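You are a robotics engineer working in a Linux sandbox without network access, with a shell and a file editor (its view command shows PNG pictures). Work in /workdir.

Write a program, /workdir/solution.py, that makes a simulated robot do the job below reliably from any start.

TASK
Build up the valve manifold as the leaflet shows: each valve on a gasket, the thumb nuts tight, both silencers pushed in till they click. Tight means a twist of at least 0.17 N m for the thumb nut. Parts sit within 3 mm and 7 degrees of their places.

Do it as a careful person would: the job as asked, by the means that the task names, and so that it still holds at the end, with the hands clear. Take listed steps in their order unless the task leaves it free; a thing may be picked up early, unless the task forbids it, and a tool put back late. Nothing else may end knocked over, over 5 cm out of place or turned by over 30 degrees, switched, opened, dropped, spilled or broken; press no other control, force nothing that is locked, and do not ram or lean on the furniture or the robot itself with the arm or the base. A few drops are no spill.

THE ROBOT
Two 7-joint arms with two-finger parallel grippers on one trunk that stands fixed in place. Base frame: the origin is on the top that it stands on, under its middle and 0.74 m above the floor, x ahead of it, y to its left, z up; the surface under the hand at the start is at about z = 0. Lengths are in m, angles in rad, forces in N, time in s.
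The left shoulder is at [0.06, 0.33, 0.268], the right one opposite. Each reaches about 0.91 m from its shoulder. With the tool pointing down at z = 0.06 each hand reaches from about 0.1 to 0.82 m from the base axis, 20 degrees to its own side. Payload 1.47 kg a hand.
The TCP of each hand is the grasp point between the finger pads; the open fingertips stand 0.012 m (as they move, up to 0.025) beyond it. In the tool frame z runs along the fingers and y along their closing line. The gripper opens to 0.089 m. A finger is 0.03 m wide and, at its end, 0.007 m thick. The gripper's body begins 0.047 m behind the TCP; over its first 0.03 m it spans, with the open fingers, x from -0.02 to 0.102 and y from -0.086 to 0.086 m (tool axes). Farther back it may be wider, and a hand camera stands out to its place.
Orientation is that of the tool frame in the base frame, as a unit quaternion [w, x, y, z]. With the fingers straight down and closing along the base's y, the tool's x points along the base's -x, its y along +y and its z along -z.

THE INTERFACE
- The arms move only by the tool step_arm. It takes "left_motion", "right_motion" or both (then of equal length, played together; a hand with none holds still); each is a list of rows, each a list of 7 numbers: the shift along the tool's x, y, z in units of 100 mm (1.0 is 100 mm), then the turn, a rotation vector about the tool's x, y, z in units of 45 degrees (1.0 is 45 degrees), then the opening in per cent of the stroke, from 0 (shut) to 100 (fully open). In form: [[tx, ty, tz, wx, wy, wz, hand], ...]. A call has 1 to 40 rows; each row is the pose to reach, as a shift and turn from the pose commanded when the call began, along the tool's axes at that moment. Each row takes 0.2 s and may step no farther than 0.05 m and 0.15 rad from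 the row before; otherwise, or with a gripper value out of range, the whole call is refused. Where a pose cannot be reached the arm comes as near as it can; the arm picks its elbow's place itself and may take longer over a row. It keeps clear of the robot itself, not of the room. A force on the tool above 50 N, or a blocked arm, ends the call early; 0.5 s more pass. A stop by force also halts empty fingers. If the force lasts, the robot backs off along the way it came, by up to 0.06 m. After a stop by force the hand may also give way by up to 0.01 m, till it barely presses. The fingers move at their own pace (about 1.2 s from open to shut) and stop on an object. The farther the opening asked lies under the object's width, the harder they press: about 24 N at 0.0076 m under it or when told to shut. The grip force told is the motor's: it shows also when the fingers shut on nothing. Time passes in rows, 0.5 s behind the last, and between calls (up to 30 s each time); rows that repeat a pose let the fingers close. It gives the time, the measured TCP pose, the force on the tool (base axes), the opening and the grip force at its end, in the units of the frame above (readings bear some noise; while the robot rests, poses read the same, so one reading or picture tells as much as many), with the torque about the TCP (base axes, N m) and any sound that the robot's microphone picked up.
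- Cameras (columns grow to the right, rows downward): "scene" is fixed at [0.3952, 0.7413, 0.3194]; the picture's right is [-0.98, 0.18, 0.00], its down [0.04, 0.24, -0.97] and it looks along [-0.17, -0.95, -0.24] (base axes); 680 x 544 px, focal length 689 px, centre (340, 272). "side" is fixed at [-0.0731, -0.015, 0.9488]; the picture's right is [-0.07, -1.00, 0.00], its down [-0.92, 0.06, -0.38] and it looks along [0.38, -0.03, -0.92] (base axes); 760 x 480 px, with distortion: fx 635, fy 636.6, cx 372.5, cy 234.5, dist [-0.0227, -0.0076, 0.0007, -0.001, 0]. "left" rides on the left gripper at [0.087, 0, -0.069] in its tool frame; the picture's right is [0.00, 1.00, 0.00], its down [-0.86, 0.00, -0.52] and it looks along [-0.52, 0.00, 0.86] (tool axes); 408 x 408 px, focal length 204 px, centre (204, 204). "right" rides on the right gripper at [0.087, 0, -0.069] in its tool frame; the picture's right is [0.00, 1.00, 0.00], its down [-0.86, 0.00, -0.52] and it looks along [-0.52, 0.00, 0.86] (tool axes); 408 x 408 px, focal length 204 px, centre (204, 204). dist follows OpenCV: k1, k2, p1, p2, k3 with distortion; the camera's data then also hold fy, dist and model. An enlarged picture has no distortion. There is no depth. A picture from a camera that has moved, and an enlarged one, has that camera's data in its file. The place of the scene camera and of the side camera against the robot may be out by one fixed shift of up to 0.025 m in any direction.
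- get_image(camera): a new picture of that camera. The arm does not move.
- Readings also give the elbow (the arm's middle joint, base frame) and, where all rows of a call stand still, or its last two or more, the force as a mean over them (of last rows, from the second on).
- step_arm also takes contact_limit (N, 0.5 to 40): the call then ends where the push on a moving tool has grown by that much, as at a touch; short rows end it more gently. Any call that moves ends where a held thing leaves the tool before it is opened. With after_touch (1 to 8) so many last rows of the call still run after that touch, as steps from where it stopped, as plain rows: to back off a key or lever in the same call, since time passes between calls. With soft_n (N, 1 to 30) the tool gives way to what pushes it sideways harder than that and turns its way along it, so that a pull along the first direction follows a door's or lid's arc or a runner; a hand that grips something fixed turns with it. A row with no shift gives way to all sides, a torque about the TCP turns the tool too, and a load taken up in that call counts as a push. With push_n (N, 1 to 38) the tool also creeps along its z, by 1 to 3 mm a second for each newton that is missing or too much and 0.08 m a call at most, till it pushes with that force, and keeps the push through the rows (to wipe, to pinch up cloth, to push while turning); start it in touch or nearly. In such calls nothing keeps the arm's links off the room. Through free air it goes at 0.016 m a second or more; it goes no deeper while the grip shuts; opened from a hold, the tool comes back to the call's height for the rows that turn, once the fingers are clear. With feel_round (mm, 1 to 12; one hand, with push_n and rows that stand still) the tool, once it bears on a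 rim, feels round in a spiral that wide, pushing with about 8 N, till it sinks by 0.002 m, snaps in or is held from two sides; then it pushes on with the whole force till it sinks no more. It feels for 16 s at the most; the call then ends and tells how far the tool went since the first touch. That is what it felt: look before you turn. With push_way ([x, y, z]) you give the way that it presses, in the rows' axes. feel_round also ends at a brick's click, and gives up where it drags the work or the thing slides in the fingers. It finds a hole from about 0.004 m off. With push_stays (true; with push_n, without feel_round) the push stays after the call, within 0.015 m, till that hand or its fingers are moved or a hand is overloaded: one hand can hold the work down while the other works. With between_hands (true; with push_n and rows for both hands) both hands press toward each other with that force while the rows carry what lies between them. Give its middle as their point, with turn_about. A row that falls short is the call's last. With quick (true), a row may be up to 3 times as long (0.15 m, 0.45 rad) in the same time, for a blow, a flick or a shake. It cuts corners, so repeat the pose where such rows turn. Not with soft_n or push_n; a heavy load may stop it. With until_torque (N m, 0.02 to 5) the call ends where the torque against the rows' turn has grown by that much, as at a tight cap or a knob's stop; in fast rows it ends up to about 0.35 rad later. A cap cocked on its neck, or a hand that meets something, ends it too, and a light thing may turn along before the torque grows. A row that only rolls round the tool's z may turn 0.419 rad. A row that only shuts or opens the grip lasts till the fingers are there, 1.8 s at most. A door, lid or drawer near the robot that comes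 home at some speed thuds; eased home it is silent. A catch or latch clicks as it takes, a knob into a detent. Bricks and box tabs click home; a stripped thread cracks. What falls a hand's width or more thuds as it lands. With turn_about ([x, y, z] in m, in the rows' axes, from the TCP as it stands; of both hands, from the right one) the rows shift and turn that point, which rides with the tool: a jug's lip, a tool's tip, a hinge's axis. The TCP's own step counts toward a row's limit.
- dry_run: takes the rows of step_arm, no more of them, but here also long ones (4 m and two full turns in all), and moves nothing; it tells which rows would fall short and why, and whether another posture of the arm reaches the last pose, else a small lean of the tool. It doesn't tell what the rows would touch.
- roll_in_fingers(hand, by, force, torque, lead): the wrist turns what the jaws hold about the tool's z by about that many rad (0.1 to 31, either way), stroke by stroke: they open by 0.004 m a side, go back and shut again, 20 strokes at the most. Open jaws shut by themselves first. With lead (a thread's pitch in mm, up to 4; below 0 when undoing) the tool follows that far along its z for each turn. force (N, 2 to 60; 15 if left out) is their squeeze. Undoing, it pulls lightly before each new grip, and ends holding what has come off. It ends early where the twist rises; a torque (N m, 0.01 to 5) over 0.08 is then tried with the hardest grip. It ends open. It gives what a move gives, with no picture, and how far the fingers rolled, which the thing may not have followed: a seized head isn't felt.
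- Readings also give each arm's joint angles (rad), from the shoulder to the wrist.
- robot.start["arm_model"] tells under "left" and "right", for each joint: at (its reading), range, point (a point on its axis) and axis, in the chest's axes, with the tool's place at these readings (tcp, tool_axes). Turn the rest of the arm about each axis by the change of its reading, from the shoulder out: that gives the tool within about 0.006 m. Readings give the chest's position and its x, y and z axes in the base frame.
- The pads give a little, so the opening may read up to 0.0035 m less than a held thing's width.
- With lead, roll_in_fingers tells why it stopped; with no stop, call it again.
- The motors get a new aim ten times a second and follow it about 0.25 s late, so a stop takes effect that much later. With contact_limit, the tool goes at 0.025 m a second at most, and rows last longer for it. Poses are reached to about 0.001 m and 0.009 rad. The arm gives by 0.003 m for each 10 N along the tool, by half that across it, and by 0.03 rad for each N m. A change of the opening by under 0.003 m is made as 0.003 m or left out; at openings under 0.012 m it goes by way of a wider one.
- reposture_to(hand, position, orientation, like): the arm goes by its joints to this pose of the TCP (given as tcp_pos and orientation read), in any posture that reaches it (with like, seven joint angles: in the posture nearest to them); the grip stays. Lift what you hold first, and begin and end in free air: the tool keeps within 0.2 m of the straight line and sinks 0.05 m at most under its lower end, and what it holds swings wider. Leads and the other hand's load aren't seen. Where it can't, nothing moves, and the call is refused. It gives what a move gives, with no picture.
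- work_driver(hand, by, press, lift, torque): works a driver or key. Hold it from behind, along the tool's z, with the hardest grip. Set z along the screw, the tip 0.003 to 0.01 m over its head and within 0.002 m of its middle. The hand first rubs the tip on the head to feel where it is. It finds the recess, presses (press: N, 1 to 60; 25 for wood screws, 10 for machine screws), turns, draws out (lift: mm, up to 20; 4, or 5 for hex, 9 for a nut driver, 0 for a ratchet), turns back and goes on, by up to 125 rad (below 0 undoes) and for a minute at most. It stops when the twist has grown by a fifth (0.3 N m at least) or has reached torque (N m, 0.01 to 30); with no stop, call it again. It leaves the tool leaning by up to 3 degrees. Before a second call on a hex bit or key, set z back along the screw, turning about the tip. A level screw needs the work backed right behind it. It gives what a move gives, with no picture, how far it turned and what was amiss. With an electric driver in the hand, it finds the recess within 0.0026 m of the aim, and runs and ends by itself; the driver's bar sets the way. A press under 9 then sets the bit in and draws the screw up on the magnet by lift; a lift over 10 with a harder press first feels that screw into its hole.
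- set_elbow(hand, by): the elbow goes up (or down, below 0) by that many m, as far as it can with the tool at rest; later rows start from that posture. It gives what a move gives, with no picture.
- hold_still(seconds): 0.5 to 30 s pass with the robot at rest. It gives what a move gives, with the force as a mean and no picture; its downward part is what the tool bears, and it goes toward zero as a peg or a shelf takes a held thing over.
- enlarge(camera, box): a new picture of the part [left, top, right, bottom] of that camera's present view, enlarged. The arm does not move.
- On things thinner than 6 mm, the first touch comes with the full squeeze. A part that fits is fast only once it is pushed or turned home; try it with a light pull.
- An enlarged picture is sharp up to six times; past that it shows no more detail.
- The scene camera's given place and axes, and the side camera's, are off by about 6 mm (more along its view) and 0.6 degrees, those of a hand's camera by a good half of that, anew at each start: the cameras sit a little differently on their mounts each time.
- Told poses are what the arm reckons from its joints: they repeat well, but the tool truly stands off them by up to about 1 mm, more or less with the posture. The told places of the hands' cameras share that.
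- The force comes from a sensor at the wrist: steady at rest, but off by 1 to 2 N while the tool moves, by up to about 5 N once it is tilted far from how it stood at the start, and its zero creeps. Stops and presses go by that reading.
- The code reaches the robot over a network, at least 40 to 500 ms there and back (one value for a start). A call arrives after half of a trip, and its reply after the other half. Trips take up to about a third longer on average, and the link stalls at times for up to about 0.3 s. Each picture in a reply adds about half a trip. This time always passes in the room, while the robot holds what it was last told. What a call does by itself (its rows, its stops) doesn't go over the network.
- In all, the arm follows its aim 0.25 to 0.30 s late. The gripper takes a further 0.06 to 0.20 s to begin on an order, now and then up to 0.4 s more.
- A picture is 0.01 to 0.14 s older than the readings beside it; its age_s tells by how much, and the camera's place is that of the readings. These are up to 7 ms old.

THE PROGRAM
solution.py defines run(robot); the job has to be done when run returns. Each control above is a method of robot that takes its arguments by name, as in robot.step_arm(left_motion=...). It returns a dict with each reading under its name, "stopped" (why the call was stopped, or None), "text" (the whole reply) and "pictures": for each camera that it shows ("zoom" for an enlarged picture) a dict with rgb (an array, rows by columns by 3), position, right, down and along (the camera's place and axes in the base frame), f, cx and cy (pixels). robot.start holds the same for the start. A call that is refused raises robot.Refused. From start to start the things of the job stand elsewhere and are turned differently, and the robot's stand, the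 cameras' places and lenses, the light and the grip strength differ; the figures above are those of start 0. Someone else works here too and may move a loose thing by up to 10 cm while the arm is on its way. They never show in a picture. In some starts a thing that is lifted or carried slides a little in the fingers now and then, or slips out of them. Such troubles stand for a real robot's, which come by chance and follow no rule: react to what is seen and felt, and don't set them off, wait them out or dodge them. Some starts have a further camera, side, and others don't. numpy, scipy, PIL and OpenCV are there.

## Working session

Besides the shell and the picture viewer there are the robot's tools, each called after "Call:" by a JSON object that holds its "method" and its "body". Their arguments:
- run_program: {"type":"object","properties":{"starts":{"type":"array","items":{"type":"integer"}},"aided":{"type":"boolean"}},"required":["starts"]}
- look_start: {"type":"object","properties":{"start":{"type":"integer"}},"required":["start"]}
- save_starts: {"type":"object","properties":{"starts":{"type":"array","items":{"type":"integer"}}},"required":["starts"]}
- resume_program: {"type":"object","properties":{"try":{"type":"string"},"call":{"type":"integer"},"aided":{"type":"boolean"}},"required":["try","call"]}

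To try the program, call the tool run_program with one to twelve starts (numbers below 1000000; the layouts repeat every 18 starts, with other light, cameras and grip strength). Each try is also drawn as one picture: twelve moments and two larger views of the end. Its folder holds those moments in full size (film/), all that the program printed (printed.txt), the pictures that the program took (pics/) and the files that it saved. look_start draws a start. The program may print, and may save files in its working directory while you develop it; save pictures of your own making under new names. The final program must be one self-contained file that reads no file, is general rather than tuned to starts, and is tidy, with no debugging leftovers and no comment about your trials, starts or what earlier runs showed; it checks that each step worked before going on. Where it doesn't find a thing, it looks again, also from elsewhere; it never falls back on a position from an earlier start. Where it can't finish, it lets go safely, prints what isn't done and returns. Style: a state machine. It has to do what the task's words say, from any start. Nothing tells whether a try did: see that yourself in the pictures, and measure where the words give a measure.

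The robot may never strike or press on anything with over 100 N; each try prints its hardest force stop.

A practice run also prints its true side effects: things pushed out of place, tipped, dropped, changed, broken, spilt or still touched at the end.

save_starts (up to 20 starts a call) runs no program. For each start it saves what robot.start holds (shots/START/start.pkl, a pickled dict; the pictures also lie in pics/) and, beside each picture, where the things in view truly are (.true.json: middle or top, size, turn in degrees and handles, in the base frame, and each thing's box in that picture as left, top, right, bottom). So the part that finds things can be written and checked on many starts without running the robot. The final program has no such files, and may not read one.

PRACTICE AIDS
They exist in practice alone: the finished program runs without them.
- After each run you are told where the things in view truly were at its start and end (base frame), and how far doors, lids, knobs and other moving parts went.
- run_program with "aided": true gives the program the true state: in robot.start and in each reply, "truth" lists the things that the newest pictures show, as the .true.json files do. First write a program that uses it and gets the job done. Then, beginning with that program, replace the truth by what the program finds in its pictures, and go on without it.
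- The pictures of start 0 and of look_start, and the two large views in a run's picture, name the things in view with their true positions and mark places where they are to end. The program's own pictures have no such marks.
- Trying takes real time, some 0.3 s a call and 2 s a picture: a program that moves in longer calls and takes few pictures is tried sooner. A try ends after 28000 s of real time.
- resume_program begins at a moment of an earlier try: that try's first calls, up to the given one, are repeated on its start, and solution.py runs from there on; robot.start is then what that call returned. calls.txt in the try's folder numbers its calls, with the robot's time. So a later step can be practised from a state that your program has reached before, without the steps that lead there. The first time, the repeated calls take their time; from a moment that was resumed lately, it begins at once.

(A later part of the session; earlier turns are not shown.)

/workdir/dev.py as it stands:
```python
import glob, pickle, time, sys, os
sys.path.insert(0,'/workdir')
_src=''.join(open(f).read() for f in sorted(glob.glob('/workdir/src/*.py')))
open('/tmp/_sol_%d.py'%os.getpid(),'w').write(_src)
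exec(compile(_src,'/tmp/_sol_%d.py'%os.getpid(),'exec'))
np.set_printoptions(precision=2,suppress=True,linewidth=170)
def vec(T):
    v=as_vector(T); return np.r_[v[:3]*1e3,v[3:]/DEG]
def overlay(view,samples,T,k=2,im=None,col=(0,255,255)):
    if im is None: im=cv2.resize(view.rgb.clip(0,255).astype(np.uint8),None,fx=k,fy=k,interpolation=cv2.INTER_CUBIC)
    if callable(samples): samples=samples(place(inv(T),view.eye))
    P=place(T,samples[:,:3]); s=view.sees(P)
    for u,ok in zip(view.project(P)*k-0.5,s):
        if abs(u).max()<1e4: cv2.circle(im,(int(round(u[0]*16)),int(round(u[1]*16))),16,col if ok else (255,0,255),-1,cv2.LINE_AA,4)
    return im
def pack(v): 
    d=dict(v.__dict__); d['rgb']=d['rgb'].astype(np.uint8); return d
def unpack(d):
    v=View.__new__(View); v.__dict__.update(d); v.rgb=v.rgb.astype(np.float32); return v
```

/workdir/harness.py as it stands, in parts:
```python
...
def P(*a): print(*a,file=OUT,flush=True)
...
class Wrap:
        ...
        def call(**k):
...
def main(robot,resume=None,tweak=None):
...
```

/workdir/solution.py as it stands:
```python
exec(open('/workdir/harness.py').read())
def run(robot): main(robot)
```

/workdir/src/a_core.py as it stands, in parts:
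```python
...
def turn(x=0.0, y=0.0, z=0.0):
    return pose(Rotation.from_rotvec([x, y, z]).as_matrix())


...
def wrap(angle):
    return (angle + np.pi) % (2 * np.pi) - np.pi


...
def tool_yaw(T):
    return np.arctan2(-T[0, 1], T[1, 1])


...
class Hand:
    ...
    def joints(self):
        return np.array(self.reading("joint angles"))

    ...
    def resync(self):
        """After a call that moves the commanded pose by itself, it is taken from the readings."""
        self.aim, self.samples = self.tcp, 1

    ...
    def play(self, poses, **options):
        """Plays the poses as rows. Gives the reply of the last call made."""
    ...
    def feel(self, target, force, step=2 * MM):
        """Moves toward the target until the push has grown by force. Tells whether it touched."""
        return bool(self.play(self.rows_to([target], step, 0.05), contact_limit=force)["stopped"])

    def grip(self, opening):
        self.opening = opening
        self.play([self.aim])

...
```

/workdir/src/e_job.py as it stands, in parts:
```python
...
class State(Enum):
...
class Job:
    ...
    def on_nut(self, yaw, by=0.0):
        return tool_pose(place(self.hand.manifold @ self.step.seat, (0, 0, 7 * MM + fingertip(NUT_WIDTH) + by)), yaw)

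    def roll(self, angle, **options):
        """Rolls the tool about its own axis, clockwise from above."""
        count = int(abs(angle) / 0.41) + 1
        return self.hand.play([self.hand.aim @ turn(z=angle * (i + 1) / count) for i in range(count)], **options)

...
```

```bash
cd /workdir && grep -n -A14 "^TIGHTEN" runs/029_start48/o.txt | head -60 | cut -c1-230; ls runs/029_start48/states | tr '\n' ' '
cat > exp_tight.py <<'EOT'
exec(open('/workdir/harness.py').read())
def nut(w,hand):
    hand.call('get_image',camera='right')
    return [(t['centre'],{k:v for k,v in t.items() if k not in('centre','name','box','size')}) for t in w.truth if 'nut' in t['name'] and t['centre'][2]>0.06]
def tweak(job,w):
    hand=job.hand
    hand.opening=NUT_WIDTH+8*MM
    yaw=tool_yaw(hand.aim)
    hand.go(job.on_nut(yaw,25*MM))
    hand.feel(job.on_nut(yaw),5)
    job.roll(-1.0)
    hand.go(job.on_nut(tool_yaw(hand.aim)))
    r=hand.call('hold_still',seconds=1); P('zero',r['right_ft_torque'],nut(w,hand))
    hand.grip(0)
    r=hand.call('hold_still',seconds=1); P('gripped',r['right_ft_torque'],r['right_grasp_force'],nut(w,hand))
    for i in range(16):
        T=hand.aim@turn(z=(0.5 if i<8 else 1.5)*DEG)
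        r=hand.play([T]*5)
        P(i,'yaw',round(tool_yaw(hand.tcp)/DEG,2),'T',r['right_ft_torque'],nut(w,hand))
    hand.grip(NUT_WIDTH+8*MM)
    r=hand.call('hold_still',seconds=1); P('zero',r['right_ft_torque'],nut(w,hand))
    return State.DONE
def run(robot): main(robot,resume=('029_start48',643),tweak=tweak)
EOT
cp exp_tight.py solution.py
```

```text
273:TIGHTEN #626 1023s cpu 73 thumb nut on station 1
274-   #631 1031s {'until_torque': 0.175} 8 | row 2: TORQUE | [303.3 -90.   97.4] F [0.6, -0.5, -0.1] T [0.07, -0.01, -0.14] w 0.024 23.5 q7 -2.018
275-   #636 1038s {'until_torque': 0.175} 8 | row 2: TORQUE | [301.9 -89.6  97.1] F [-1.1, -1.3, -0.1] T [0.19, 0.01, -0.11] w 0.024 23.2 q7 -2.276
276-   #641 1045s {'until_torque': 0.175} 8 | row 3: TORQUE | [302.9 -89.6  97. ] F [1.3, -0.6, -0.1] T [0.05, 0.06, -0.05] w 0.024 23.8 q7 -1.927
277-CHECK #643 1048s cpu 73 thumb nut on station 1
278-   truth ('solenoid valve', [0.315, -0.09, 0.05], -90.0, 0) ('thumb nut', [0.303, -0.09, 0.072], -154.0, 0)
279-   fit check v96 share 0.84 moved [-0.15 -0.19  1.    0.49 -0.67 -0.  ] at [302.87 -89.76  66.07] up [0.01 0.01 1.  ]
280-NEXT_STEP #649 1053s cpu 74 thumb nut on station 2
281-FIND #649 1053s cpu 74 thumb nut on station 2
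282-   stock v97 strewn=False 2.8s sil[344,-461,13]0.98 thu[309,-359,16]0.96 sil[347,-345,14]0.91 thu[269,-456,16]0.86 sil-X[319,-259,13]0.62 grey yellow
283-   truth ('thumb nut', [0.268, -0.456, 0.013], 90.0, 0)
284-   fit inspect v98 share 0.75 moved [-0.04 -0.11  0.58  0.49 -0.22  0.  ] at [ 268.75 -455.9     6.72] up [0.   0.01 1.  ]
285-PICK #659 1071s cpu 79 thumb nut on station 2
286-   #666 1086s {'contact_limit': 5} 21 | None | [ 272.6 -458.5   39.2] F [-0.4, -0.5, -0.4] T [0.12, -0.01, -0.04] w 0.0336 0.1 q7 0.012
287-   #668 1089s {'contact_limit': 12} 6 | None | [ 273.  -458.7   69.1] F [-0.3, -0.4, -0.8] T [0.11, 0.0, -0.05] w 0.024 23.9 q7 0.017
--
310:TIGHTEN #730 1215s cpu 82 thumb nut on station 2
311-   #735 1223s {'until_torque': 0.175} 8 | row 3: TORQUE | [ 302.8 -139.4   96.5] F [0.1, -1.1, -0.1] T [0.16, -0.04, -0.1] w 0.024 23.8 q7 -1.634
312-   #740 1230s {'until_torque': 0.175} 8 | row 3: TORQUE | [ 302.8 -139.7   97.6] F [-0.6, -0.5, -0.2] T [0.09, -0.03, -0.01] w 0.024 24.5 q7 -1.932
313-   #745 1237s {'until_torque': 0.175} 8 | row 2: TORQUE | [ 302.6 -139.6   97.4] F [-0.9, -1.0, 0.4] T [0.11, -0.03, -0.17] w 0.024 23.9 q7 -2.073
314-CHECK #747 1240s cpu 82 thumb nut on station 2
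315-   truth ('solenoid valve', [0.315, -0.141, 0.05], -92.0, 0) ('thumb nut', [0.303, -0.14, 0.072], 145.0, 0)
316-   fit check v104 share 0.83 moved [-0.1   0.08 -0.01  0.45 -0.31  0.  ] at [ 302.95 -139.48   65.08] up [0.01 0.01 1.  ]
317-NEXT_STEP #753 1244s cpu 83 thumb nut on station 3
318-FIND #753 1244s cpu 83 thumb nut on station 3
319-   stock v105 strewn=False 2.8s thu[309,-359,14]0.99 sil[344,-461,14]0.97 sil[346,-345,13]0.94 sil-X[319,-259,14]0.63 grey yellow
320-   truth ('thumb nut', [0.309, -0.359, 0.013], -130.0, 0)
321-   fit inspect v106 share 0.83 moved [-0.09  0.05  1.49 -0.4   0.41  0.  ] at [ 309.27 -358.95    5.97] up [-0.01 -0.01  1.  ]
322-PICK #763 1262s cpu 87 thumb nut on station 3
323-   #770 1275s {'contact_limit': 5} 20 | None | [ 311.5 -358.3   40. ] F [-0.4, -0.5, -0.1] T [0.11, -0.04, -0.06] w 0.0336 0.1 q7 -0.031
324-   #772 1279s {'contact_limit': 12} 6 | None | [ 311.2 -358.6   69.9] F [-0.4, -0.6, -0.5] T [0.12, -0.03, -0.07] w 0.024 24.2 q7 -0.038
--
347:TIGHTEN #834 1404s cpu 89 thumb nut on station 3
348-   #839 1412s {'until_torque': 0.175} 8 | row 3: TORQUE | [ 303.3 -189.7   96.5] F [-0.8, -0.5, -0.3] T [0.11, -0.06, -0.18] w 0.024 23.8 q7 -0.681
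349-   #844 1420s {'until_torque': 0.175} 8 | row 3: TORQUE | [ 303.2 -189.7   96.8] F [-0.7, -0.2, -0.4] T [0.09, -0.06, -0.09] w 0.024 23.8 q7 -1.976
350-   #849 1427s {'until_torque': 0.175} 8 | row 2: TORQUE | [ 303.4 -189.9   96.7] F [0.4, -1.0, -0.4] T [0.11, -0.03, -0.17] w 0.024 23.9 q7 -2.079
351-CHECK #851 1429s cpu 89 thumb nut on station 3
352-   truth ('solenoid valve', [0.315, -0.19, 0.05], -90.0, 0) ('thumb nut', [0.303, -0.19, 0.072], -108.0, 0)
353-   fit check v112 share 0.92 moved [-0.07  0.1   0.68 -0.57 -0.24 -0.  ] at [ 303.   -189.47   65.78] up [ 0.   -0.01  1.  ]
354-NEXT_STEP #857 1434s cpu 90 thumb nut on station 1
355-CHECK #857 1434s cpu 90 thumb nut on station 1
356-   truth ('solenoid valve', [0.315, -0.09, 0.05], -90.0, 0) ('thumb nut', [0.303, -0.09, 0.072], -154.0, 0)
357-   fit check v114 share 0.84 moved [-0.08 -0.2   0.76  0.39 -0.66  0.  ] at [302.94 -89.77  65.83] up [0.01 0.01 1.  ]
358-NEXT_STEP #863 1440s cpu 91 thumb nut on station 2
359-CHECK #863 1440s cpu 91 thumb nut on station 2
360-   truth ('solenoid valve', [0.315, -0.141, 0.05], -92.0, 0) ('thumb nut', [0.303, -0.14, 0.072], 145.0, 0)
361-   fit check v116 share 0.87 moved [-0.22  0.2   1.21  0.24 -0.54  0.  ] at [ 302.83 -139.36   66.29] up [0.01 0.   1.  ]
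1003.pkl 1009.pkl 1015.pkl 1021.pkl 107.pkl 117.pkl 126.pkl 131.pkl 138.pkl 144.pkl 154.pkl 163.pkl 168.pkl 173.pkl 179.pkl 189.pkl 198.pkl 203.pkl 208.pkl 214.pkl 220.pkl 226.pkl 236.pkl 245.pkl 250.pkl 255.pkl 261.pkl 276.pkl 285.pkl 290.pkl 295.pkl 301.pkl 311.pkl 320.pkl 325.pkl 330.pkl 336.pkl 346.pkl 355.pkl 357.pkl 360.pkl 366.pkl 381.pkl 388.pkl 395.pkl 401.pkl 411.pkl 420.pkl 427.pkl 437.pkl 446.pkl 447.pkl 457.pkl 467.pkl 476.pkl 481.pkl 486.pkl 492.pkl 498.pkl 504.pkl 508.pkl 518.pkl 527.pkl 529.pkl 532.pkl 538.pkl 553.pkl 562.pkl 567.pkl 574.pkl 580.pkl 626.pkl 643.pkl 649.pkl 659.pkl 668.pkl 673.pkl 678.pkl 684.pkl 730.pkl 747.pkl 753.pkl 763.pkl 772.pkl 777.pkl 782.pkl 788.pkl 834.pkl 851.pkl 857.pkl 863.pkl 869.pkl 879.pkl 888.pkl 895.pkl 905.pkl 914.pkl 919.pkl 924.pkl 930.pkl 936.pkl 942.pkl 952.pkl 961.pkl 968.pkl 978.pkl 987.pkl 992.pkl 997.pkl 
```

Call:
{"method": "resume_program", "body": {"try": "029_start48", "call": 643, "aided": true}}

```text
start 48: the program crashed; ended at 1053 s after 1 calls; force stops 0; side effects: none; picture: runs/036_start48/film.png
truly, at the start (base frame, m): valve gasket middle [0.268, 0.176, 0.019], turned -90.0 degrees; solenoid valve middle [0.367, 0.068, 0.019], turned -90.0 degrees; valve gasket middle [0.268, 0.122, 0.019], turned -90.0 degrees; solenoid valve middle [0.367, 0.176, 0.019], turned -90.0 degrees; valve gasket middle [0.268, 0.068, 0.019], turned -90.0 degrees; solenoid valve middle [0.367, 0.122, 0.019], turned -90.0 degrees; thumb nut middle [0.309, -0.359, 0.013], turned -130.0 degrees; thumb nut middle [0.311, -0.414, 0.013], turned 130.0 degrees; thumb nut middle [0.268, -0.456, 0.013], turned 90.0 degrees; silencer middle [0.35, -0.346, 0.014], turned 177.0 degrees;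 silencer middle [0.341, -0.456, 0.013], turned 133.0 degrees; blue t-shirt middle [0.302, -0.669, 0.04], its own corners (two of the hem, then the upper outer ends) [[0.347, -0.728, 0.006], [0.299, -0.692, 0.005], [0.309, -0.57, 0.005], [0.385, -0.708, 0.005]], the middle of its top edge [0.295, -0.644, 0.061], 17% lying open; shirt basket middle [0.3, -0.665, 0.025], turned -90.0 degrees; valve manifold middle [0.303, -0.14, 0.038], turned -90.0 degrees; leaflet middle [0.541, -0.116, 0.133], turned -90.0 degrees; grey valve tray middle [0.323, 0.122, 0.009], turned -90.0 degrees
truly, at the end (base frame, m): valve gasket middle [0.304, -0.19, 0.035], turned -90.0 degrees; solenoid valve middle [0.315, -0.09, 0.05], turned -90.0 degrees; valve gasket middle [0.303, -0.09, 0.034], turned -89.0 degrees; solenoid valve middle [0.314, -0.141, 0.05], turned -92.0 degrees; valve gasket middle [0.303, -0.14, 0.035], turned -91.0 degrees; solenoid valve middle [0.315, -0.189, 0.05], turned -90.0 degrees; thumb nut middle [0.309, -0.359, 0.013], turned -130.0 degrees; thumb nut middle [0.303, -0.09, 0.072], turned -170.0 degrees; thumb nut middle [0.268, -0.456, 0.013], turned 90.0 degrees; silencer middle [0.35, -0.346, 0.014], turned 178.0 degrees; silencer middle [0.341, -0.457, 0.013], turned -138.0 degrees; valve manifold middle [0.303, -0.14, 0.038], turned -90.0 degrees; leaflet middle [0.541, -0.116, 0.133], turned -90.0 degrees; grey valve tray middle [0.323, 0.122, 0.009], turned -90.0 degrees; orange t-shirt middle [0.302, 0.391, 0.04], its own corners (two of the hem, then the upper outer ends) [[0.346, 0.332, 0.006], [0.298, 0.368, 0.005], [0.308, 0.49, 0.005], [0.385, 0.352, 0.005]], the middle of its top edge [0.295, 0.416, 0.061], 17% lying open; shirt basket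 middle [0.3, 0.395, 0.025], turned -90.0 degrees
Traceback (most recent call last):
  File "solution.py", line 23, in run
    def run(robot): main(robot,resume=('029_start48',643),tweak=tweak)
                    ~~~~^^^^^^^^^^^^^^^^^^^^^^^^^^^^^^^^^^^^^^^^^^^^^^
  File "<string>", line 110, in main
  File "solution.py", line 9, in tweak
    hand.go(job.on_nut(yaw,25*MM))
    ~~~~~~~^^^^^^^^^^^^^^^^^^^^^^^
  File "/tmp/_sol_8072.py", line 358, in go
    raise Trouble(f"the {self.name} hand fell short of its pose")
dev.Trouble: the right hand fell short of its pose
```

```bash
cd /workdir && sed -i 's/^    hand=job.hand$/    hand=job.hand; hand.readings.update({k:v for k,v in w.start.items() if k!="pictures"}); hand.resync()/' exp_tight.py && cp exp_tight.py solution.py
```

```text
(no output)
```

Call:
{"method": "resume_program", "body": {"try": "029_start48", "call": 643, "aided": true}}

```text
start 48: the program ran to its end; ended at 1105 s after 44 calls; force stops 0; side effects: none; picture: runs/037_start48/film.png
truly, at the start (base frame, m): valve gasket middle [0.268, 0.176, 0.019], turned -90.0 degrees; solenoid valve middle [0.367, 0.068, 0.019], turned -90.0 degrees; valve gasket middle [0.268, 0.122, 0.019], turned -90.0 degrees; solenoid valve middle [0.367, 0.176, 0.019], turned -90.0 degrees; valve gasket middle [0.268, 0.068, 0.019], turned -90.0 degrees; solenoid valve middle [0.367, 0.122, 0.019], turned -90.0 degrees; thumb nut middle [0.309, -0.359, 0.013], turned -130.0 degrees; thumb nut middle [0.311, -0.414, 0.013], turned 130.0 degrees; thumb nut middle [0.268, -0.456, 0.013], turned 90.0 degrees; silencer middle [0.35, -0.346, 0.014], turned 177.0 degrees; silencer middle [0.341, -0.456, 0.013], turned 133.0 degrees;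 blue t-shirt middle [0.302, -0.669, 0.04], its own corners (two of the hem, then the upper outer ends) [[0.347, -0.728, 0.006], [0.299, -0.692, 0.005], [0.309, -0.57, 0.005], [0.385, -0.708, 0.005]], the middle of its top edge [0.295, -0.644, 0.061], 17% lying open; shirt basket middle [0.3, -0.665, 0.025], turned -90.0 degrees; valve manifold middle [0.303, -0.14, 0.038], turned -90.0 degrees; leaflet middle [0.541, -0.116, 0.133], turned -90.0 degrees; grey valve tray middle [0.323, 0.122, 0.009], turned -90.0 degrees
truly, at the end (base frame, m): valve gasket middle [0.304, -0.19, 0.035], turned -90.0 degrees; solenoid valve middle [0.315, -0.09, 0.05], turned -90.0 degrees; valve gasket middle [0.303, -0.09, 0.034], turned -89.0 degrees; solenoid valve middle [0.314, -0.141, 0.05], turned -92.0 degrees; valve gasket middle [0.303, -0.14, 0.035], turned -91.0 degrees; solenoid valve middle [0.315, -0.189, 0.05], turned -90.0 degrees; thumb nut middle [0.309, -0.359, 0.013], turned -130.0 degrees; thumb nut middle [0.303, -0.09, 0.072], turned -172.0 degrees; thumb nut middle [0.268, -0.456, 0.013], turned 90.0 degrees; silencer middle [0.35, -0.346, 0.014], turned 178.0 degrees; silencer middle [0.341, -0.457, 0.013], turned -138.0 degrees; valve manifold middle [0.303, -0.14, 0.038], turned -90.0 degrees; leaflet middle [0.541, -0.116, 0.133], turned -90.0 degrees; grey valve tray middle [0.323, 0.122, 0.009], turned -90.0 degrees; orange t-shirt middle [0.302, 0.391, 0.04], its own corners (two of the hem, then the upper outer ends) [[0.346, 0.332, 0.006], [0.298, 0.368, 0.005], [0.308, 0.49, 0.005], [0.385, 0.352, 0.005]], the middle of its top edge [0.295, 0.416, 0.061], 17% lying open; shirt basket middle [0.3, 0.395, 0.025], turned -90.0 degrees
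```

```bash
cd /workdir && cut -c1-200 runs/037_start48/o.txt
```

```text
   #645 1056s {'contact_limit': 5} 13 | None | [303.5 -89.5  97. ] F [-0.2, -0.3, -0.3] T [0.07, 0.01, -0.03] w 0.0332 0.1 q7 -1.99
zero [0.08, 0.02, -0.02] [([0.303, -0.09, 0.072], {'yaw': -170.0, 'tilt': 0, 'foot_top_z': [0.064, 0.08]})]
gripped [0.09, 0.0, -0.04] 24.0 [([0.303, -0.09, 0.072], {'yaw': -170.0, 'tilt': 0, 'foot_top_z': [0.064, 0.08]})]
0 yaw 34.44 T [0.08, -0.01, 0.04] [([0.303, -0.09, 0.072], {'yaw': -170.0, 'tilt': 0, 'foot_top_z': [0.064, 0.08]})]
1 yaw 33.97 T [0.03, -0.01, 0.1] [([0.303, -0.09, 0.072], {'yaw': -171.0, 'tilt': 0, 'foot_top_z': [0.064, 0.08]})]
2 yaw 33.61 T [0.07, -0.03, 0.07] [([0.303, -0.09, 0.072], {'yaw': -171.0, 'tilt': 0, 'foot_top_z': [0.064, 0.08]})]
3 yaw 33.24 T [0.09, 0.04, 0.05] [([0.303, -0.09, 0.072], {'yaw': -171.0, 'tilt': 0, 'foot_top_z': [0.064, 0.08]})]
4 yaw 32.63 T [0.03, -0.07, 0.13] [([0.303, -0.09, 0.072], {'yaw': -171.0, 'tilt': 0, 'foot_top_z': [0.064, 0.08]})]
5 yaw 32.05 T [0.17, 0.05, 0.1] [([0.303, -0.09, 0.072], {'yaw': -171.0, 'tilt': 0, 'foot_top_z': [0.064, 0.08]})]
6 yaw 31.58 T [0.15, 0.06, 0.07] [([0.303, -0.09, 0.072], {'yaw': -171.0, 'tilt': 0, 'foot_top_z': [0.064, 0.08]})]
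7 yaw 31.1 T [0.13, 0.07, 0.02] [([0.303, -0.09, 0.072], {'yaw': -172.0, 'tilt': 0, 'foot_top_z': [0.064, 0.08]})]
8 yaw 29.55 T [0.09, -0.01, 0.04] [([0.303, -0.09, 0.072], {'yaw': -172.0, 'tilt': 0, 'foot_top_z': [0.064, 0.08]})]
9 yaw 28.13 T [0.09, 0.01, 0.05] [([0.303, -0.09, 0.072], {'yaw': -172.0, 'tilt': 0, 'foot_top_z': [0.064, 0.08]})]
10 yaw 26.71 T [0.05, -0.01, 0.04] [([0.303, -0.09, 0.072], {'yaw': -172.0, 'tilt': 0, 'foot_top_z': [0.064, 0.08]})]
11 yaw 25.07 T [0.09, 0.04, 0.1] [([0.303, -0.09, 0.072], {'yaw': -172.0, 'tilt': 0, 'foot_top_z': [0.064, 0.08]})]
12 yaw 23.65 T [0.12, 0.04, -0.04] [([0.303, -0.09, 0.072], {'yaw': -172.0, 'tilt': 0, 'foot_top_z': [0.064, 0.08]})]
13 yaw 22.26 T [0.08, 0.01, 0.09] [([0.303, -0.09, 0.072], {'yaw': -172.0, 'tilt': 0, 'foot_top_z': [0.064, 0.08]})]
14 yaw 20.73 T [0.16, 0.12, 0.08] [([0.303, -0.09, 0.072], {'yaw': -172.0, 'tilt': 0, 'foot_top_z': [0.064, 0.08]})]
15 yaw 19.11 T [0.1, 0.07, 0.11] [([0.303, -0.09, 0.072], {'yaw': -172.0, 'tilt': 0, 'foot_top_z': [0.064, 0.08]})]
zero [0.12, 0.02, -0.02] [([0.303, -0.09, 0.072], {'yaw': -172.0, 'tilt': 0, 'foot_top_z': [0.064, 0.08]})]
END 1104.6 62.33731412887573
```

```bash
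cd /workdir && grep -l "roll_in_fingers" -r src_v* *.py 2>/dev/null; grep -l "roll_in_fingers" runs/*/calls.txt | head; 
cat > exp_tight.py <<'EOT'
exec(open('/workdir/harness.py').read())
def nut(w,hand):
    hand.call('get_image',camera='right')
    return [(t['yaw'],t['foot_top_z']) for t in w.truth if 'nut' in t['name'] and t['centre'][2]>0.06]
def tweak(job,w):
    hand=job.hand; hand.readings.update({k:v for k,v in w.start.items() if k!="pictures"}); hand.resync()
    P('start',nut(w,hand))
    for torque in (0.1,0.1,0.1,0.13,0.13,0.13,0.175,0.175,0.175,0.175,0.175,0.2,0.2,0.2,0.25,0.25,0.25,0.3,0.3):
        hand.grip(NUT_WIDTH + 8 * MM)
        a=nut(w,hand)
        job.roll(-np.clip(2.5 - hand.side * hand.joints[6], 0, 3.2))
        hand.go(job.on_nut(tool_yaw(hand.aim)))
        hand.grip(0)
        y0=tool_yaw(hand.tcp); b=nut(w,hand)
        reply = job.roll(min(3.2, 2.8 + hand.side * hand.joints[6]), until_torque=torque)
        P('TORQUE',torque,'opened',a,'gripped',b,'after',nut(w,hand),'hand turned',round(wrap(tool_yaw(hand.tcp)-y0)/DEG))
        if torque==0.1: P(reply['text'])
    return State.DONE
def run(robot): main(robot,resume=('029_start48',626),tweak=tweak)
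EOT
cp exp_tight.py solution.py
```

```text
runs/009_start0/calls.txt
runs/010_start0/calls.txt
runs/011_start0/calls.txt
runs/012_start0/calls.txt
runs/013_start0/calls.txt
```

Call:
{"method": "resume_program", "body": {"try": "029_start48", "call": 626, "aided": true}}

```text
start 48: the program ran to its end; ended at 1197 s after 153 calls; force stops 0; side effects: vm nut is still touched; picture: runs/038_start48/film.png
truly, at the start (base frame, m): valve gasket middle [0.268, 0.176, 0.019], turned -90.0 degrees; solenoid valve middle [0.367, 0.068, 0.019], turned -90.0 degrees; valve gasket middle [0.268, 0.122, 0.019], turned -90.0 degrees; solenoid valve middle [0.367, 0.176, 0.019], turned -90.0 degrees; valve gasket middle [0.268, 0.068, 0.019], turned -90.0 degrees; solenoid valve middle [0.367, 0.122, 0.019], turned -90.0 degrees; thumb nut middle [0.309, -0.359, 0.013], turned -130.0 degrees; thumb nut middle [0.311, -0.414, 0.013], turned 130.0 degrees; thumb nut middle [0.268, -0.456, 0.013], turned 90.0 degrees; silencer middle [0.35, -0.346, 0.014], turned 177.0 degrees; silencer middle [0.341, -0.456, 0.013], turned 133.0 degrees; blue t-shirt middle [0.302, -0.669, 0.04], its own corners (two of the hem, then the upper outer ends) [[0.347, -0.728, 0.006], [0.299, -0.692, 0.005], [0.309, -0.57, 0.005], [0.385, -0.708, 0.005]], the middle of its top edge [0.295, -0.644, 0.061], 17% lying open; shirt basket middle [0.3, -0.665, 0.025], turned -90.0 degrees; valve manifold middle [0.303, -0.14, 0.038], turned -90.0 degrees; leaflet middle [0.541, -0.116, 0.133], turned -90.0 degrees; grey valve tray middle [0.323, 0.122, 0.009], turned -90.0 degrees
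truly, at the end (base frame, m): valve gasket middle [0.303, -0.19, 0.035], turned -90.0 degrees; solenoid valve middle [0.314, -0.09, 0.05], turned -90.0 degrees; valve gasket middle [0.303, -0.09, 0.034], turned -89.0 degrees; solenoid valve middle [0.315, -0.141, 0.05], turned -92.0 degrees; valve gasket middle [0.303, -0.14, 0.035], turned -91.0 degrees; solenoid valve middle [0.315, -0.189, 0.05], turned -90.0 degrees; thumb nut middle [0.309, -0.359, 0.013], turned -130.0 degrees; thumb nut middle [0.303, -0.09, 0.072], turned -177.0 degrees; thumb nut middle [0.268, -0.456, 0.013], turned 90.0 degrees; silencer middle [0.35, -0.346, 0.014], turned 178.0 degrees; silencer middle [0.341, -0.457, 0.013], turned -138.0 degrees; valve manifold middle [0.303, -0.14, 0.038], turned -90.0 degrees; leaflet middle [0.541, -0.116, 0.133], turned -90.0 degrees; grey valve tray middle [0.323, 0.122, 0.009], turned -90.0 degrees; orange t-shirt middle [0.302, 0.391, 0.04], its own corners (two of the hem, then the upper outer ends) [[0.346, 0.332, 0.006], [0.298, 0.368, 0.005], [0.308, 0.49, 0.005], [0.385, 0.352, 0.005]], the middle of its top edge [0.295, 0.416, 0.061], 17% lying open; shirt basket middle [0.3, 0.395, 0.025], turned -90.0 degrees
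```

```bash
cd /workdir && cut -c1-260 runs/038_start48/o.txt; for r in 009 010 011 012 013; do echo == $r; grep -h -i -B1 -A3 "roll" runs/${r}_start0/printed.txt runs/${r}_start0/o.txt 2>/dev/null | cut -c1-300 | head -12; done
```

```text
start [(-148.0, [0.064, 0.08])]
   #634 1036s {'until_torque': 0.1} 8 | row 3: TORQUE | [302.9 -90.1  97.2] F [0.4, -0.2, -0.1] T [0.09, 0.04, -0.11] w 0.024 23.9 q7 -2.091
TORQUE 0.1 opened [(-148.0, [0.064, 0.08])] gripped [(-148.0, [0.064, 0.08])] after [(-166.0, [0.064, 0.08])] hand turned -19
time_s: 1035.7
left_tcp_pos: [0.3206, 0.4403, 0.2798]
left_orientation: [0.001, 0.923, -0.385, 0.0]
left_wrist_force: [0.3, 0.6, -0.1]
left_ft_torque: [-0.1, 0.04, 0.01]
left_grip_width: 0.0884
left_grasp_force: 0.0
left_joint angles: [-0.389, -0.682, -0.01, 2.48, -0.003, 1.344, -1.187]
left_elbow: [-0.0738, 0.2759, 0.5289]
right_tcp_pos: [0.3029, -0.0901, 0.0972]
right_orientation: [0.003, 0.14, 0.99, 0.001]
right_wrist_force: [0.4, -0.2, -0.1]
right_ft_torque: [0.09, 0.04, -0.11]
right_grip_width: 0.024
right_grasp_force: 23.9
right_joint angles: [0.717, -0.204, 0.065, 2.681, 0.016, 0.658, -2.091]
right_elbow: [0.0521, -0.3329, 0.5659]
right joints allow a turn about the tool's z of: [5.934, -1.047]
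chest position: [-0.0001, 0.0002, 0.2679]
chest axes: [[1.0, 0.0, 0.0], [0.0, 1.0, 0.0], [0.0, 0.0, 1.0]]
stopped in row 3 (right hand): the torque grew by the amount asked; the commanded pose is now the measured one
   #642 1044s {'until_torque': 0.1} 8 | row 2: TORQUE | [303.5 -89.9  96.9] F [0.5, 0.1, -0.5] T [0.06, 0.02, -0.06] w 0.024 24.2 q7 -2.396
TORQUE 0.1 opened [(-166.0, [0.064, 0.08])] gripped [(-166.0, [0.064, 0.08])] after [(-168.0, [0.064, 0.08])] hand turned -5
time_s: 1043.5
left_tcp_pos: [0.3206, 0.4403, 0.2799]
left_orientation: [0.001, 0.923, -0.385, 0.0]
left_wrist_force: [0.2, 0.3, -0.3]
left_ft_torque: [-0.05, 0.02, 0.01]
left_grip_width: 0.0884
left_grasp_force: 0.2
left_joint angles: [-0.389, -0.682, -0.01, 2.48, -0.003, 1.344, -1.187]
left_elbow: [-0.0738, 0.2759, 0.5289]
right_tcp_pos: [0.3035, -0.0899, 0.0969]
right_orientation: [0.001, -0.016, 1.0, -0.002]
right_wrist_force: [0.5, 0.1, -0.5]
right_ft_torque: [0.06, 0.02, -0.06]
right_grip_width: 0.024
right_grasp_force: 24.2
right_joint angles: [0.75, -0.197, 0.03, 2.674, 0.002, 0.667, -2.396]
right_elbow: [0.0541, -0.3329, 0.5659]
right joints allow a turn about the tool's z of: [6.283, -0.698]
chest position: [-0.0001, 0.0002, 0.2679]
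chest axes: [[1.0, 0.0, 0.0], [0.0, 1.0, 0.0], [0.0, 0.0, 1.0]]
stopped in row 2 (right hand): the torque grew by the amount asked; the commanded pose is now the measured one
   #650 1051s {'until_torque': 0.1} 8 | row 2: TORQUE | [302.7 -89.8  96.9] F [0.3, -1.2, -0.3] T [0.12, 0.03, -0.11] w 0.024 24.1 q7 -2.393
TORQUE 0.1 opened [(-168.0, [0.064, 0.08])] gripped [(-168.0, [0.064, 0.08])] after [(-169.0, [0.064, 0.08])] hand turned -6
time_s: 1051.4
left_tcp_pos: [0.3207, 0.4403, 0.2799]
left_orientation: [0.001, 0.923, -0.385, 0.0]
left_wrist_force: [0.1, 0.4, -0.1]
left_ft_torque: [-0.07, 0.0, 0.01]
left_grip_width: 0.0884
left_grasp_force: 0.0
left_joint angles: [-0.389, -0.682, -0.01, 2.48, -0.003, 1.344, -1.187]
left_elbow: [-0.0738, 0.2759, 0.5289]
right_tcp_pos: [0.3027, -0.0898, 0.0969]
right_orientation: [-0.003, -0.01, 1.0, 0.0]
right_wrist_force: [0.3, -1.2, -0.3]
right_ft_torque: [0.12, 0.03, -0.11]
right_grip_width: 0.024
right_grasp_force: 24.1
right_joint angles: [0.749, -0.197, 0.03, 2.674, 0.016, 0.668, -2.393]
right_elbow: [0.054, -0.3329, 0.5659]
right joints allow a turn about the tool's z of: [6.283, -0.698]
chest position: [-0.0001, 0.0002, 0.2679]
chest axes: [[1.0, 0.0, 0.0], [0.0, 1.0, 0.0], [0.0, 0.0, 1.0]]
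stopped in row 2 (right hand): the torque grew by the amount asked; the commanded pose is now the measured one
   #658 1059s {'until_torque': 0.13} 8 | row 2: TORQUE | [302.6 -89.7  96.8] F [-0.4, -0.5, -0.4] T [0.22, 0.04, -0.06] w 0.024 24.0 q7 -2.313
TORQUE 0.13 opened [(-169.0, [0.064, 0.08])] gripped [(-169.0, [0.064, 0.08])] after [(-155.0, [0.064, 0.08])] hand turned -10
   #666 1067s {'until_torque': 0.13} 8 | row 2: TORQUE | [302.8 -89.8  96.8] F [0.3, 0.2, -0.3] T [0.08, 0.08, -0.04] w 0.024 23.6 q7 -2.335
TORQUE 0.13 opened [(-154.0, [0.064, 0.08])] gripped [(-154.0, [0.064, 0.08])] after [(-150.0, [0.064, 0.08])] hand turned -9
   #674 1075s {'until_torque': 0.13} 8 | row 2: TORQUE | [302.9 -89.8  96.8] F [0.0, -0.2, -0.3] T [0.14, 0.07, -0.05] w 0.024 23.4 q7 -2.328
TORQUE 0.13 opened [(-150.0, [0.064, 0.08])] gripped [(-150.0, [0.064, 0.08])] after [(-151.0, [0.064, 0.08])] hand turned -10
   #682 1083s {'until_torque': 0.175} 8 | row 3: TORQUE | [303.1 -89.8  96.7] F [-0.1, -1.0, 0.2] T [0.08, -0.01, -0.09] w 0.024 23.6 q7 -2.033
TORQUE 0.175 opened [(-151.0, [0.064, 0.08])] gripped [(-151.0, [0.064, 0.08])] after [(-169.0, [0.064, 0.08])] hand turned -27
   #690 1092s {'until_torque': 0.175} 8 | row 3: TORQUE | [302.7 -89.8  96.8] F [0.2, -0.6, -0.4] T [0.13, 0.02, -0.03] w 0.024 23.8 q7 -2.239
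TORQUE 0.175 opened [(-169.0, [0.064, 0.08])] gripped [(-169.0, [0.064, 0.08])] after [(-157.0, [0.064, 0.08])] hand turned -14
   #698 1099s {'until_torque': 0.175} 8 | row 2: TORQUE | [302.8 -89.9  96.7] F [-0.6, -2.0, 0.3] T [0.09, 0.04, -0.06] w 0.024 23.8 q7 -2.313
TORQUE 0.175 opened [(-157.0, [0.064, 0.08])] gripped [(-157.0, [0.064, 0.08])] after [(-170.0, [0.064, 0.08])] hand turned -11
   #706 1107s {'until_torque': 0.175} 8 | row 3: TORQUE | [302.7 -89.7  96.6] F [-0.1, -1.5, 0.2] T [0.04, 0.06, -0.1] w 0.024 24.2 q7 -2.234
TORQUE 0.175 opened [(-170.0, [0.064, 0.08])] gripped [(-170.0, [0.064, 0.08])] after [(-157.0, [0.064, 0.08])] hand turned -15
   #714 1115s {'until_torque': 0.175} 8 | row 2: TORQUE | [302.8 -89.9  96.5] F [0.8, -2.1, -0.2] T [0.23, 0.0, -0.1] w 0.024 24.3 q7 -2.302
TORQUE 0.175 opened [(-157.0, [0.064, 0.08])] gripped [(-157.0, [0.064, 0.08])] after [(-152.0, [0.064, 0.08])] hand turned -11
   #722 1124s {'until_torque': 0.2} 8 | row 3: TORQUE | [302.6 -89.6  96.7] F [-1.0, -0.2, -0.3] T [0.08, 0.01, -0.12] w 0.024 23.2 q7 -1.941
TORQUE 0.2 opened [(-152.0, [0.064, 0.08])] gripped [(-152.0, [0.064, 0.08])] after [(-154.0, [0.064, 0.08])] hand turned -33
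   #730 1132s {'until_torque': 0.2} 8 | row 3: TORQUE | [302.8 -89.7  96.7] F [0.2, -0.1, -0.1] T [0.02, 0.1, -0.03] w 0.024 24.2 q7 -1.932
TORQUE 0.2 opened [(-154.0, [0.064, 0.08])] gripped [(-154.0, [0.064, 0.08])] after [(-171.0, [0.064, 0.08])] hand turned -32
   #738 1140s {'until_torque': 0.2} 8 | row 3: TORQUE | [303.  -90.   96.6] F [-1.2, -0.5, 0.5] T [0.1, 0.08, -0.1] w 0.024 23.7 q7 -2.211
TORQUE 0.2 opened [(-171.0, [0.064, 0.08])] gripped [(-171.0, [0.064, 0.08])] after [(-159.0, [0.064, 0.08])] hand turned -17
   #746 1151s {'until_torque': 0.25} 8 | row 8: TORQUE | [303.6 -89.6  97.1] F [0.1, -0.4, -0.3] T [0.11, 0.02, -0.08] w 0.024 23.7 q7 0.401
TORQUE 0.25 opened [(-159.0, [0.064, 0.08])] gripped [(-159.0, [0.064, 0.08])] after [(-173.0, [0.064, 0.08])] hand turned -171
   #754 1162s {'until_torque': 0.25} 8 | None | [303.1 -89.8  97. ] F [0.1, -1.0, 0.1] T [0.14, 0.04, 0.05] w 0.024 24.0 q7 0.684
TORQUE 0.25 opened [(-173.0, [0.064, 0.08])] gripped [(-173.0, [0.064, 0.08])] after [(-174.0, [0.064, 0.08])] hand turned 177
   #762 1173s {'until_torque': 0.25} 8 | row 4: TORQUE | [302.9 -89.6  96.7] F [0.0, -1.0, -0.3] T [0.15, 0.02, 0.03] w 0.024 23.6 q7 -1.066
TORQUE 0.25 opened [(-174.0, [0.064, 0.08])] gripped [(-174.0, [0.064, 0.08])] after [(-174.0, [0.064, 0.08])] hand turned -78
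   #770 1184s {'until_torque': 0.3} 8 | None | [303.4 -89.7  96.6] F [0.7, -1.2, -0.1] T [0.17, 0.01, 0.06] w 0.0244 24.0 q7 0.635
TORQUE 0.3 opened [(-174.0, [0.064, 0.08])] gripped [(-174.0, [0.064, 0.08])] after [(-176.0, [0.064, 0.08])] hand turned 177
   #778 1196s {'until_torque': 0.3} 8 | None | [303.3 -89.7  96.7] F [-0.2, -0.6, -0.3] T [0.12, -0.03, -0.07] w 0.0244 23.8 q7 0.698
TORQUE 0.3 opened [(-176.0, [0.064, 0.08])] gripped [(-176.0, [0.064, 0.08])] after [(-177.0, [0.064, 0.08])] hand turned 177
END 1196.5 164.58927011489868
== 009
seat True [ 0.67 -0.07 -4.89 -0.04  0.    0.15] [0.   0.34 0.38]
 s rolled: 12.008
strokes: 5 179.7 None [  -0.66   -0.57   -7.3     0.52    1.17 -147.91] 0.0374 [ 0.74 -0.21  0.04  2.69  0.02  0.65  0.2 ] [-0.2  0.4  0.3] [-0.05, -0.02, 0.0]
 s rolled: 12.008
strokes: 5 221.4 None [-0.27  1.35 -9.48  0.37 -1.19 64.06] 0.0371 [ 0.17 -0.25  0.64  2.69  0.25  0.65  2.62] [-0.2  0.4  0.2] [-0.07, -0.03, -0.01]
 s rolled: 12.008
strokes: 5 271.9 None [ -0.15   0.11 -13.18  -0.33  -1.58  96.06] 0.0371 [-0.03 -0.29  0.84  2.69  0.35  0.65  1.99] [0.  0.4 0.1] [-0.07, -0.01, -0.02]
 s rolled: 1.972
strokes: 3
stopped: the twist at the wrist rose to the torque asked for 297.9 the twist at the wrist rose to the torque asked for [ -0.51  -0.23 -14.2   -1.06  -1.16 172.92] 0.0367 [ 0.22 -0.23  0.58  2.69  0.21  0.63  0.75] [-0.2  0.5  0.3] [-0.08, -0.04, -0.02]
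== 010
== 011
== 012
[(72.0, 0.072)]
0.2  | 0]] | fingers rolled: 0.75 | strokes: 2 | stopped: the twist at the wrist rose to the torque asked for 344.5 [  -0.11   -0.45    0.11   -0.16    0.06 -168.44] [(71.0, 0.072)] [ 0.22 -0.23  0.58  2.67  0.2   0.67  0.83]
0.25  | 0]] | fingers rolled: 1.501 | strokes: 3 365.0 [   0.39   -0.15    0.41   -0.27   -0.1  -129.84] [(70.0, 0.072)] [ 0.2  -0.23  0.6   2.67  0.21  0.67  1.49]
0.3  | 0]] | fingers rolled: 1.501 | strokes: 2 378.0 [   0.29   -0.25    0.01    0.02    0.04 -133.74] [(69.0, 0.072)] [ 0.21 -0.23  0.59  2.67  0.2   0.67  1.44]
0.4  | 0]] | fingers rolled: 1.501 | strokes: 2 390.4 [   0.19   -0.35    0.11    0.31    0.19 -134.5 ] [(68.0, 0.072)] [ 0.22 -0.23  0.58  2.68  0.19  0.67  1.44]
0.6  | 0]] | fingers rolled: 1.501 | strokes: 2 402.6 [   0.29   -0.25    0.01   -0.42   -0.1  -133.99] [(67.0, 0.072)] [ 0.23 -0.23  0.57  2.67  0.21  0.67  1.42]
0.9  | 0]] | fingers rolled: 1.501 | strokes: 2 414.1 [  -0.11   -0.55   -0.89   -0.13    0.34 -133.84] [(67.0, 0.072)] [ 0.23 -0.23  0.57  2.67  0.2   0.68  1.44]
177.22178745269775
== 013
```

```bash
cd /workdir && cat > exp_tight.py <<'EOT'
exec(open('/workdir/harness.py').read())
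def nut(w,hand):
    hand.call('get_image',camera='right')
    return [t['yaw'] for t in w.truth if 'nut' in t['name'] and t['centre'][2]>0.06][0]
def tweak(job,w):
    hand=job.hand; hand.readings.update({k:v for k,v in w.start.items() if k!="pictures"}); hand.resync()
    P('start',nut(w,hand))
    def regrip(back=1.0):
        hand.grip(NUT_WIDTH + 8 * MM)
        job.roll(-np.clip(2.0 - hand.side * hand.joints[6], 0, 5))
        hand.go(job.on_nut(tool_yaw(hand.aim)))
        hand.grip(0)
    def loosen(to=-125):
        regrip(); a=nut(w,hand)
        hand.play([hand.aim@turn(z=-(to-a)*DEG*(i+1)/6) for i in range(6)]); P('loosened',a,'->',nut(w,hand))
    loosen()
    for torque in (0.04,0.06,0.08,0.1,0.12,0.14,0.16,0.18,0.2,0.22):
        regrip(); y0=tool_yaw(hand.tcp); b=nut(w,hand)
        r=hand.play([hand.aim@turn(z=0.03*(i+1)) for i in range(40)],until_torque=torque)
        P('SLOW',torque,bool(r['stopped']),'nut',b,'->',nut(w,hand),'hand turned',round(wrap(tool_yaw(hand.tcp)-y0)/DEG))
    for torque in (0.17,0.2,0.2):
        loosen(); hand.grip(NUT_WIDTH+8*MM); job.roll(0.8)
        for k in range(2):
            t=w.t; r=hand.call('roll_in_fingers',hand='right',by=3.0,torque=torque,lead=1.0); hand.resync()
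            P('ROLL',torque,nut(w,hand),round(w.t-t),r['text'].split('\n')[-3:],hand.tcp[:3,3]*1e3,hand.joints)
    for speed in (0.41,0.2,0.1):
        loosen()
        for k in range(4):
            regrip(); n=int(2.0/speed)
            r=hand.play([hand.aim@turn(z=speed*(i+1)) for i in range(n)]); a=nut(w,hand); hand.grip(NUT_WIDTH+8*MM)
            P('SLIP',speed,a,nut(w,hand),r['right_ft_torque'])
    return State.DONE
def run(robot): main(robot,resume=('029_start48',626),tweak=tweak)
EOT
cp exp_tight.py solution.py
```

```text
(no output)
```

Call:
{"method": "resume_program", "body": {"try": "029_start48", "call": 626, "aided": true}}

```text
start 48: the program ran to its end; ended at 1398 s after 234 calls; force stops 0; side effects: none; picture: runs/039_start48/film.png
truly, at the start (base frame, m): valve gasket middle [0.268, 0.176, 0.019], turned -90.0 degrees; solenoid valve middle [0.367, 0.068, 0.019], turned -90.0 degrees; valve gasket middle [0.268, 0.122, 0.019], turned -90.0 degrees; solenoid valve middle [0.367, 0.176, 0.019], turned -90.0 degrees; valve gasket middle [0.268, 0.068, 0.019], turned -90.0 degrees; solenoid valve middle [0.367, 0.122, 0.019], turned -90.0 degrees; thumb nut middle [0.309, -0.359, 0.013], turned -130.0 degrees; thumb nut middle [0.311, -0.414, 0.013], turned 130.0 degrees; thumb nut middle [0.268, -0.456, 0.013], turned 90.0 degrees; silencer middle [0.35, -0.346, 0.014], turned 177.0 degrees; silencer middle [0.341, -0.456, 0.013], turned 133.0 degrees; blue t-shirt middle [0.302, -0.669, 0.04], its own corners (two of the hem, then the upper outer ends) [[0.347, -0.728, 0.006], [0.299, -0.692, 0.005], [0.309, -0.57, 0.005], [0.385, -0.708, 0.005]], the middle of its top edge [0.295, -0.644, 0.061], 17%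 lying open; shirt basket middle [0.3, -0.665, 0.025], turned -90.0 degrees; valve manifold middle [0.303, -0.14, 0.038], turned -90.0 degrees; leaflet middle [0.541, -0.116, 0.133], turned -90.0 degrees; grey valve tray middle [0.323, 0.122, 0.009], turned -90.0 degrees
truly, at the end (base frame, m): solenoid valve middle [0.314, -0.09, 0.05], turned -90.0 degrees; valve gasket middle [0.303, -0.09, 0.034], turned -89.0 degrees; solenoid valve middle [0.315, -0.141, 0.05], turned -92.0 degrees; valve gasket middle [0.303, -0.14, 0.035], turned -91.0 degrees; solenoid valve middle [0.315, -0.189, 0.05], turned -90.0 degrees; thumb nut middle [0.309, -0.359, 0.013], turned -130.0 degrees; thumb nut middle [0.303, -0.09, 0.072], turned -177.0 degrees; thumb nut middle [0.268, -0.456, 0.013], turned 90.0 degrees; silencer middle [0.35, -0.346, 0.014], turned 178.0 degrees; silencer middle [0.341, -0.457, 0.013], turned -138.0 degrees; valve manifold middle [0.303, -0.14, 0.038], turned -90.0 degrees; leaflet middle [0.541, -0.116, 0.133], turned -90.0 degrees; grey valve tray middle [0.323, 0.122, 0.009], turned -90.0 degrees; orange t-shirt middle [0.302, 0.391, 0.04], its own corners (two of the hem, then the upper outer ends) [[0.346, 0.332, 0.006], [0.298, 0.368, 0.005], [0.308, 0.49, 0.005], [0.385, 0.352, 0.005]], the middle of its top edge [0.295, 0.416, 0.061], 17% lying open; shirt basket middle [0.3, 0.395, 0.025], turned -90.0 degrees; yellow parts tray middle [0.303, -0.402, 0.011], turned -90.0 degrees
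```

```bash
cd /workdir && grep -v "^   #" runs/039_start48/o.txt | cut -c1-260
```

```text
start -148.0
loosened -148.0 -> -124.0
SLOW 0.04 True nut -124.0 -> -130.0 hand turned -5
SLOW 0.06 True nut -130.0 -> -143.0 hand turned -14
SLOW 0.08 True nut -143.0 -> -148.0 hand turned -5
SLOW 0.1 True nut -148.0 -> -153.0 hand turned -6
SLOW 0.12 True nut -153.0 -> -157.0 hand turned -5
SLOW 0.14 True nut -157.0 -> -160.0 hand turned -3
SLOW 0.16 True nut -159.0 -> -163.0 hand turned -2
SLOW 0.18 True nut -163.0 -> -165.0 hand turned -2
SLOW 0.2 True nut -165.0 -> -167.0 hand turned -2
SLOW 0.22 True nut -167.0 -> -167.0 hand turned -2
loosened -167.0 -> -130.0
ROLL 0.17 -166.0 14 ['fingers rolled: 0.367', 'strokes: 2', 'stopped: the twist at the wrist rose to the torque asked for'] [303.  -89.9  96.5] [ 0.62 -0.2   0.17  2.68  0.05  0.66 -1.3 ]
ROLL 0.17 -168.0 13 ['fingers rolled: 0.017', 'strokes: 2', 'stopped: the twist at the wrist rose to the torque asked for'] [302.9 -89.9  96.4] [ 0.61 -0.2   0.17  2.68  0.05  0.67 -1.23]
loosened -168.0 -> -130.0
ROLL 0.2 -167.0 16 ['fingers rolled: 0.89', 'strokes: 2', 'stopped: the twist at the wrist rose to the torque asked for'] [303.1 -89.8  96.6] [ 0.64 -0.2   0.14  2.67  0.05  0.67 -1.57]
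ROLL 0.2 -168.0 14 ['fingers rolled: 0.262', 'strokes: 2', 'stopped: the twist at the wrist rose to the torque asked for'] [303.  -89.7  96.3] [ 0.6  -0.2   0.18  2.67  0.06  0.67 -1.24]
loosened -168.0 -> -130.0
ROLL 0.2 -167.0 14 ['fingers rolled: 0.646', 'strokes: 2', 'stopped: the twist at the wrist rose to the torque asked for'] [302.9 -89.7  96.7] [ 0.64 -0.2   0.15  2.68  0.05  0.66 -1.56]
ROLL 0.2 -168.0 14 ['fingers rolled: 0.297', 'strokes: 2', 'stopped: the twist at the wrist rose to the torque asked for'] [303.1 -89.9  96.6] [ 0.59 -0.2   0.19  2.68  0.06  0.67 -1.23]
loosened -168.0 -> -131.0
SLIP 0.41 -172.0 -172.0 [0.13, -0.04, 0.16]
SLIP 0.41 -172.0 -172.0 [0.1, 0.05, 0.07]
SLIP 0.41 -173.0 -173.0 [0.1, -0.07, 0.12]
SLIP 0.41 -174.0 -174.0 [0.15, -0.02, 0.14]
loosened -174.0 -> -174.0
SLIP 0.2 -174.0 -174.0 [0.12, -0.05, -0.06]
SLIP 0.2 -174.0 -174.0 [0.1, -0.02, 0.06]
SLIP 0.2 -175.0 -175.0 [0.1, -0.07, 0.08]
SLIP 0.2 -175.0 -175.0 [0.1, 0.01, -0.06]
loosened -175.0 -> -174.0
SLIP 0.1 -175.0 -175.0 [0.17, -0.05, 0.01]
SLIP 0.1 -176.0 -176.0 [0.12, -0.04, 0.01]
SLIP 0.1 -176.0 -176.0 [0.12, -0.03, 0.02]
SLIP 0.1 -177.0 -177.0 [0.12, -0.04, 0.01]
END 1397.5 336.856237411499
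```

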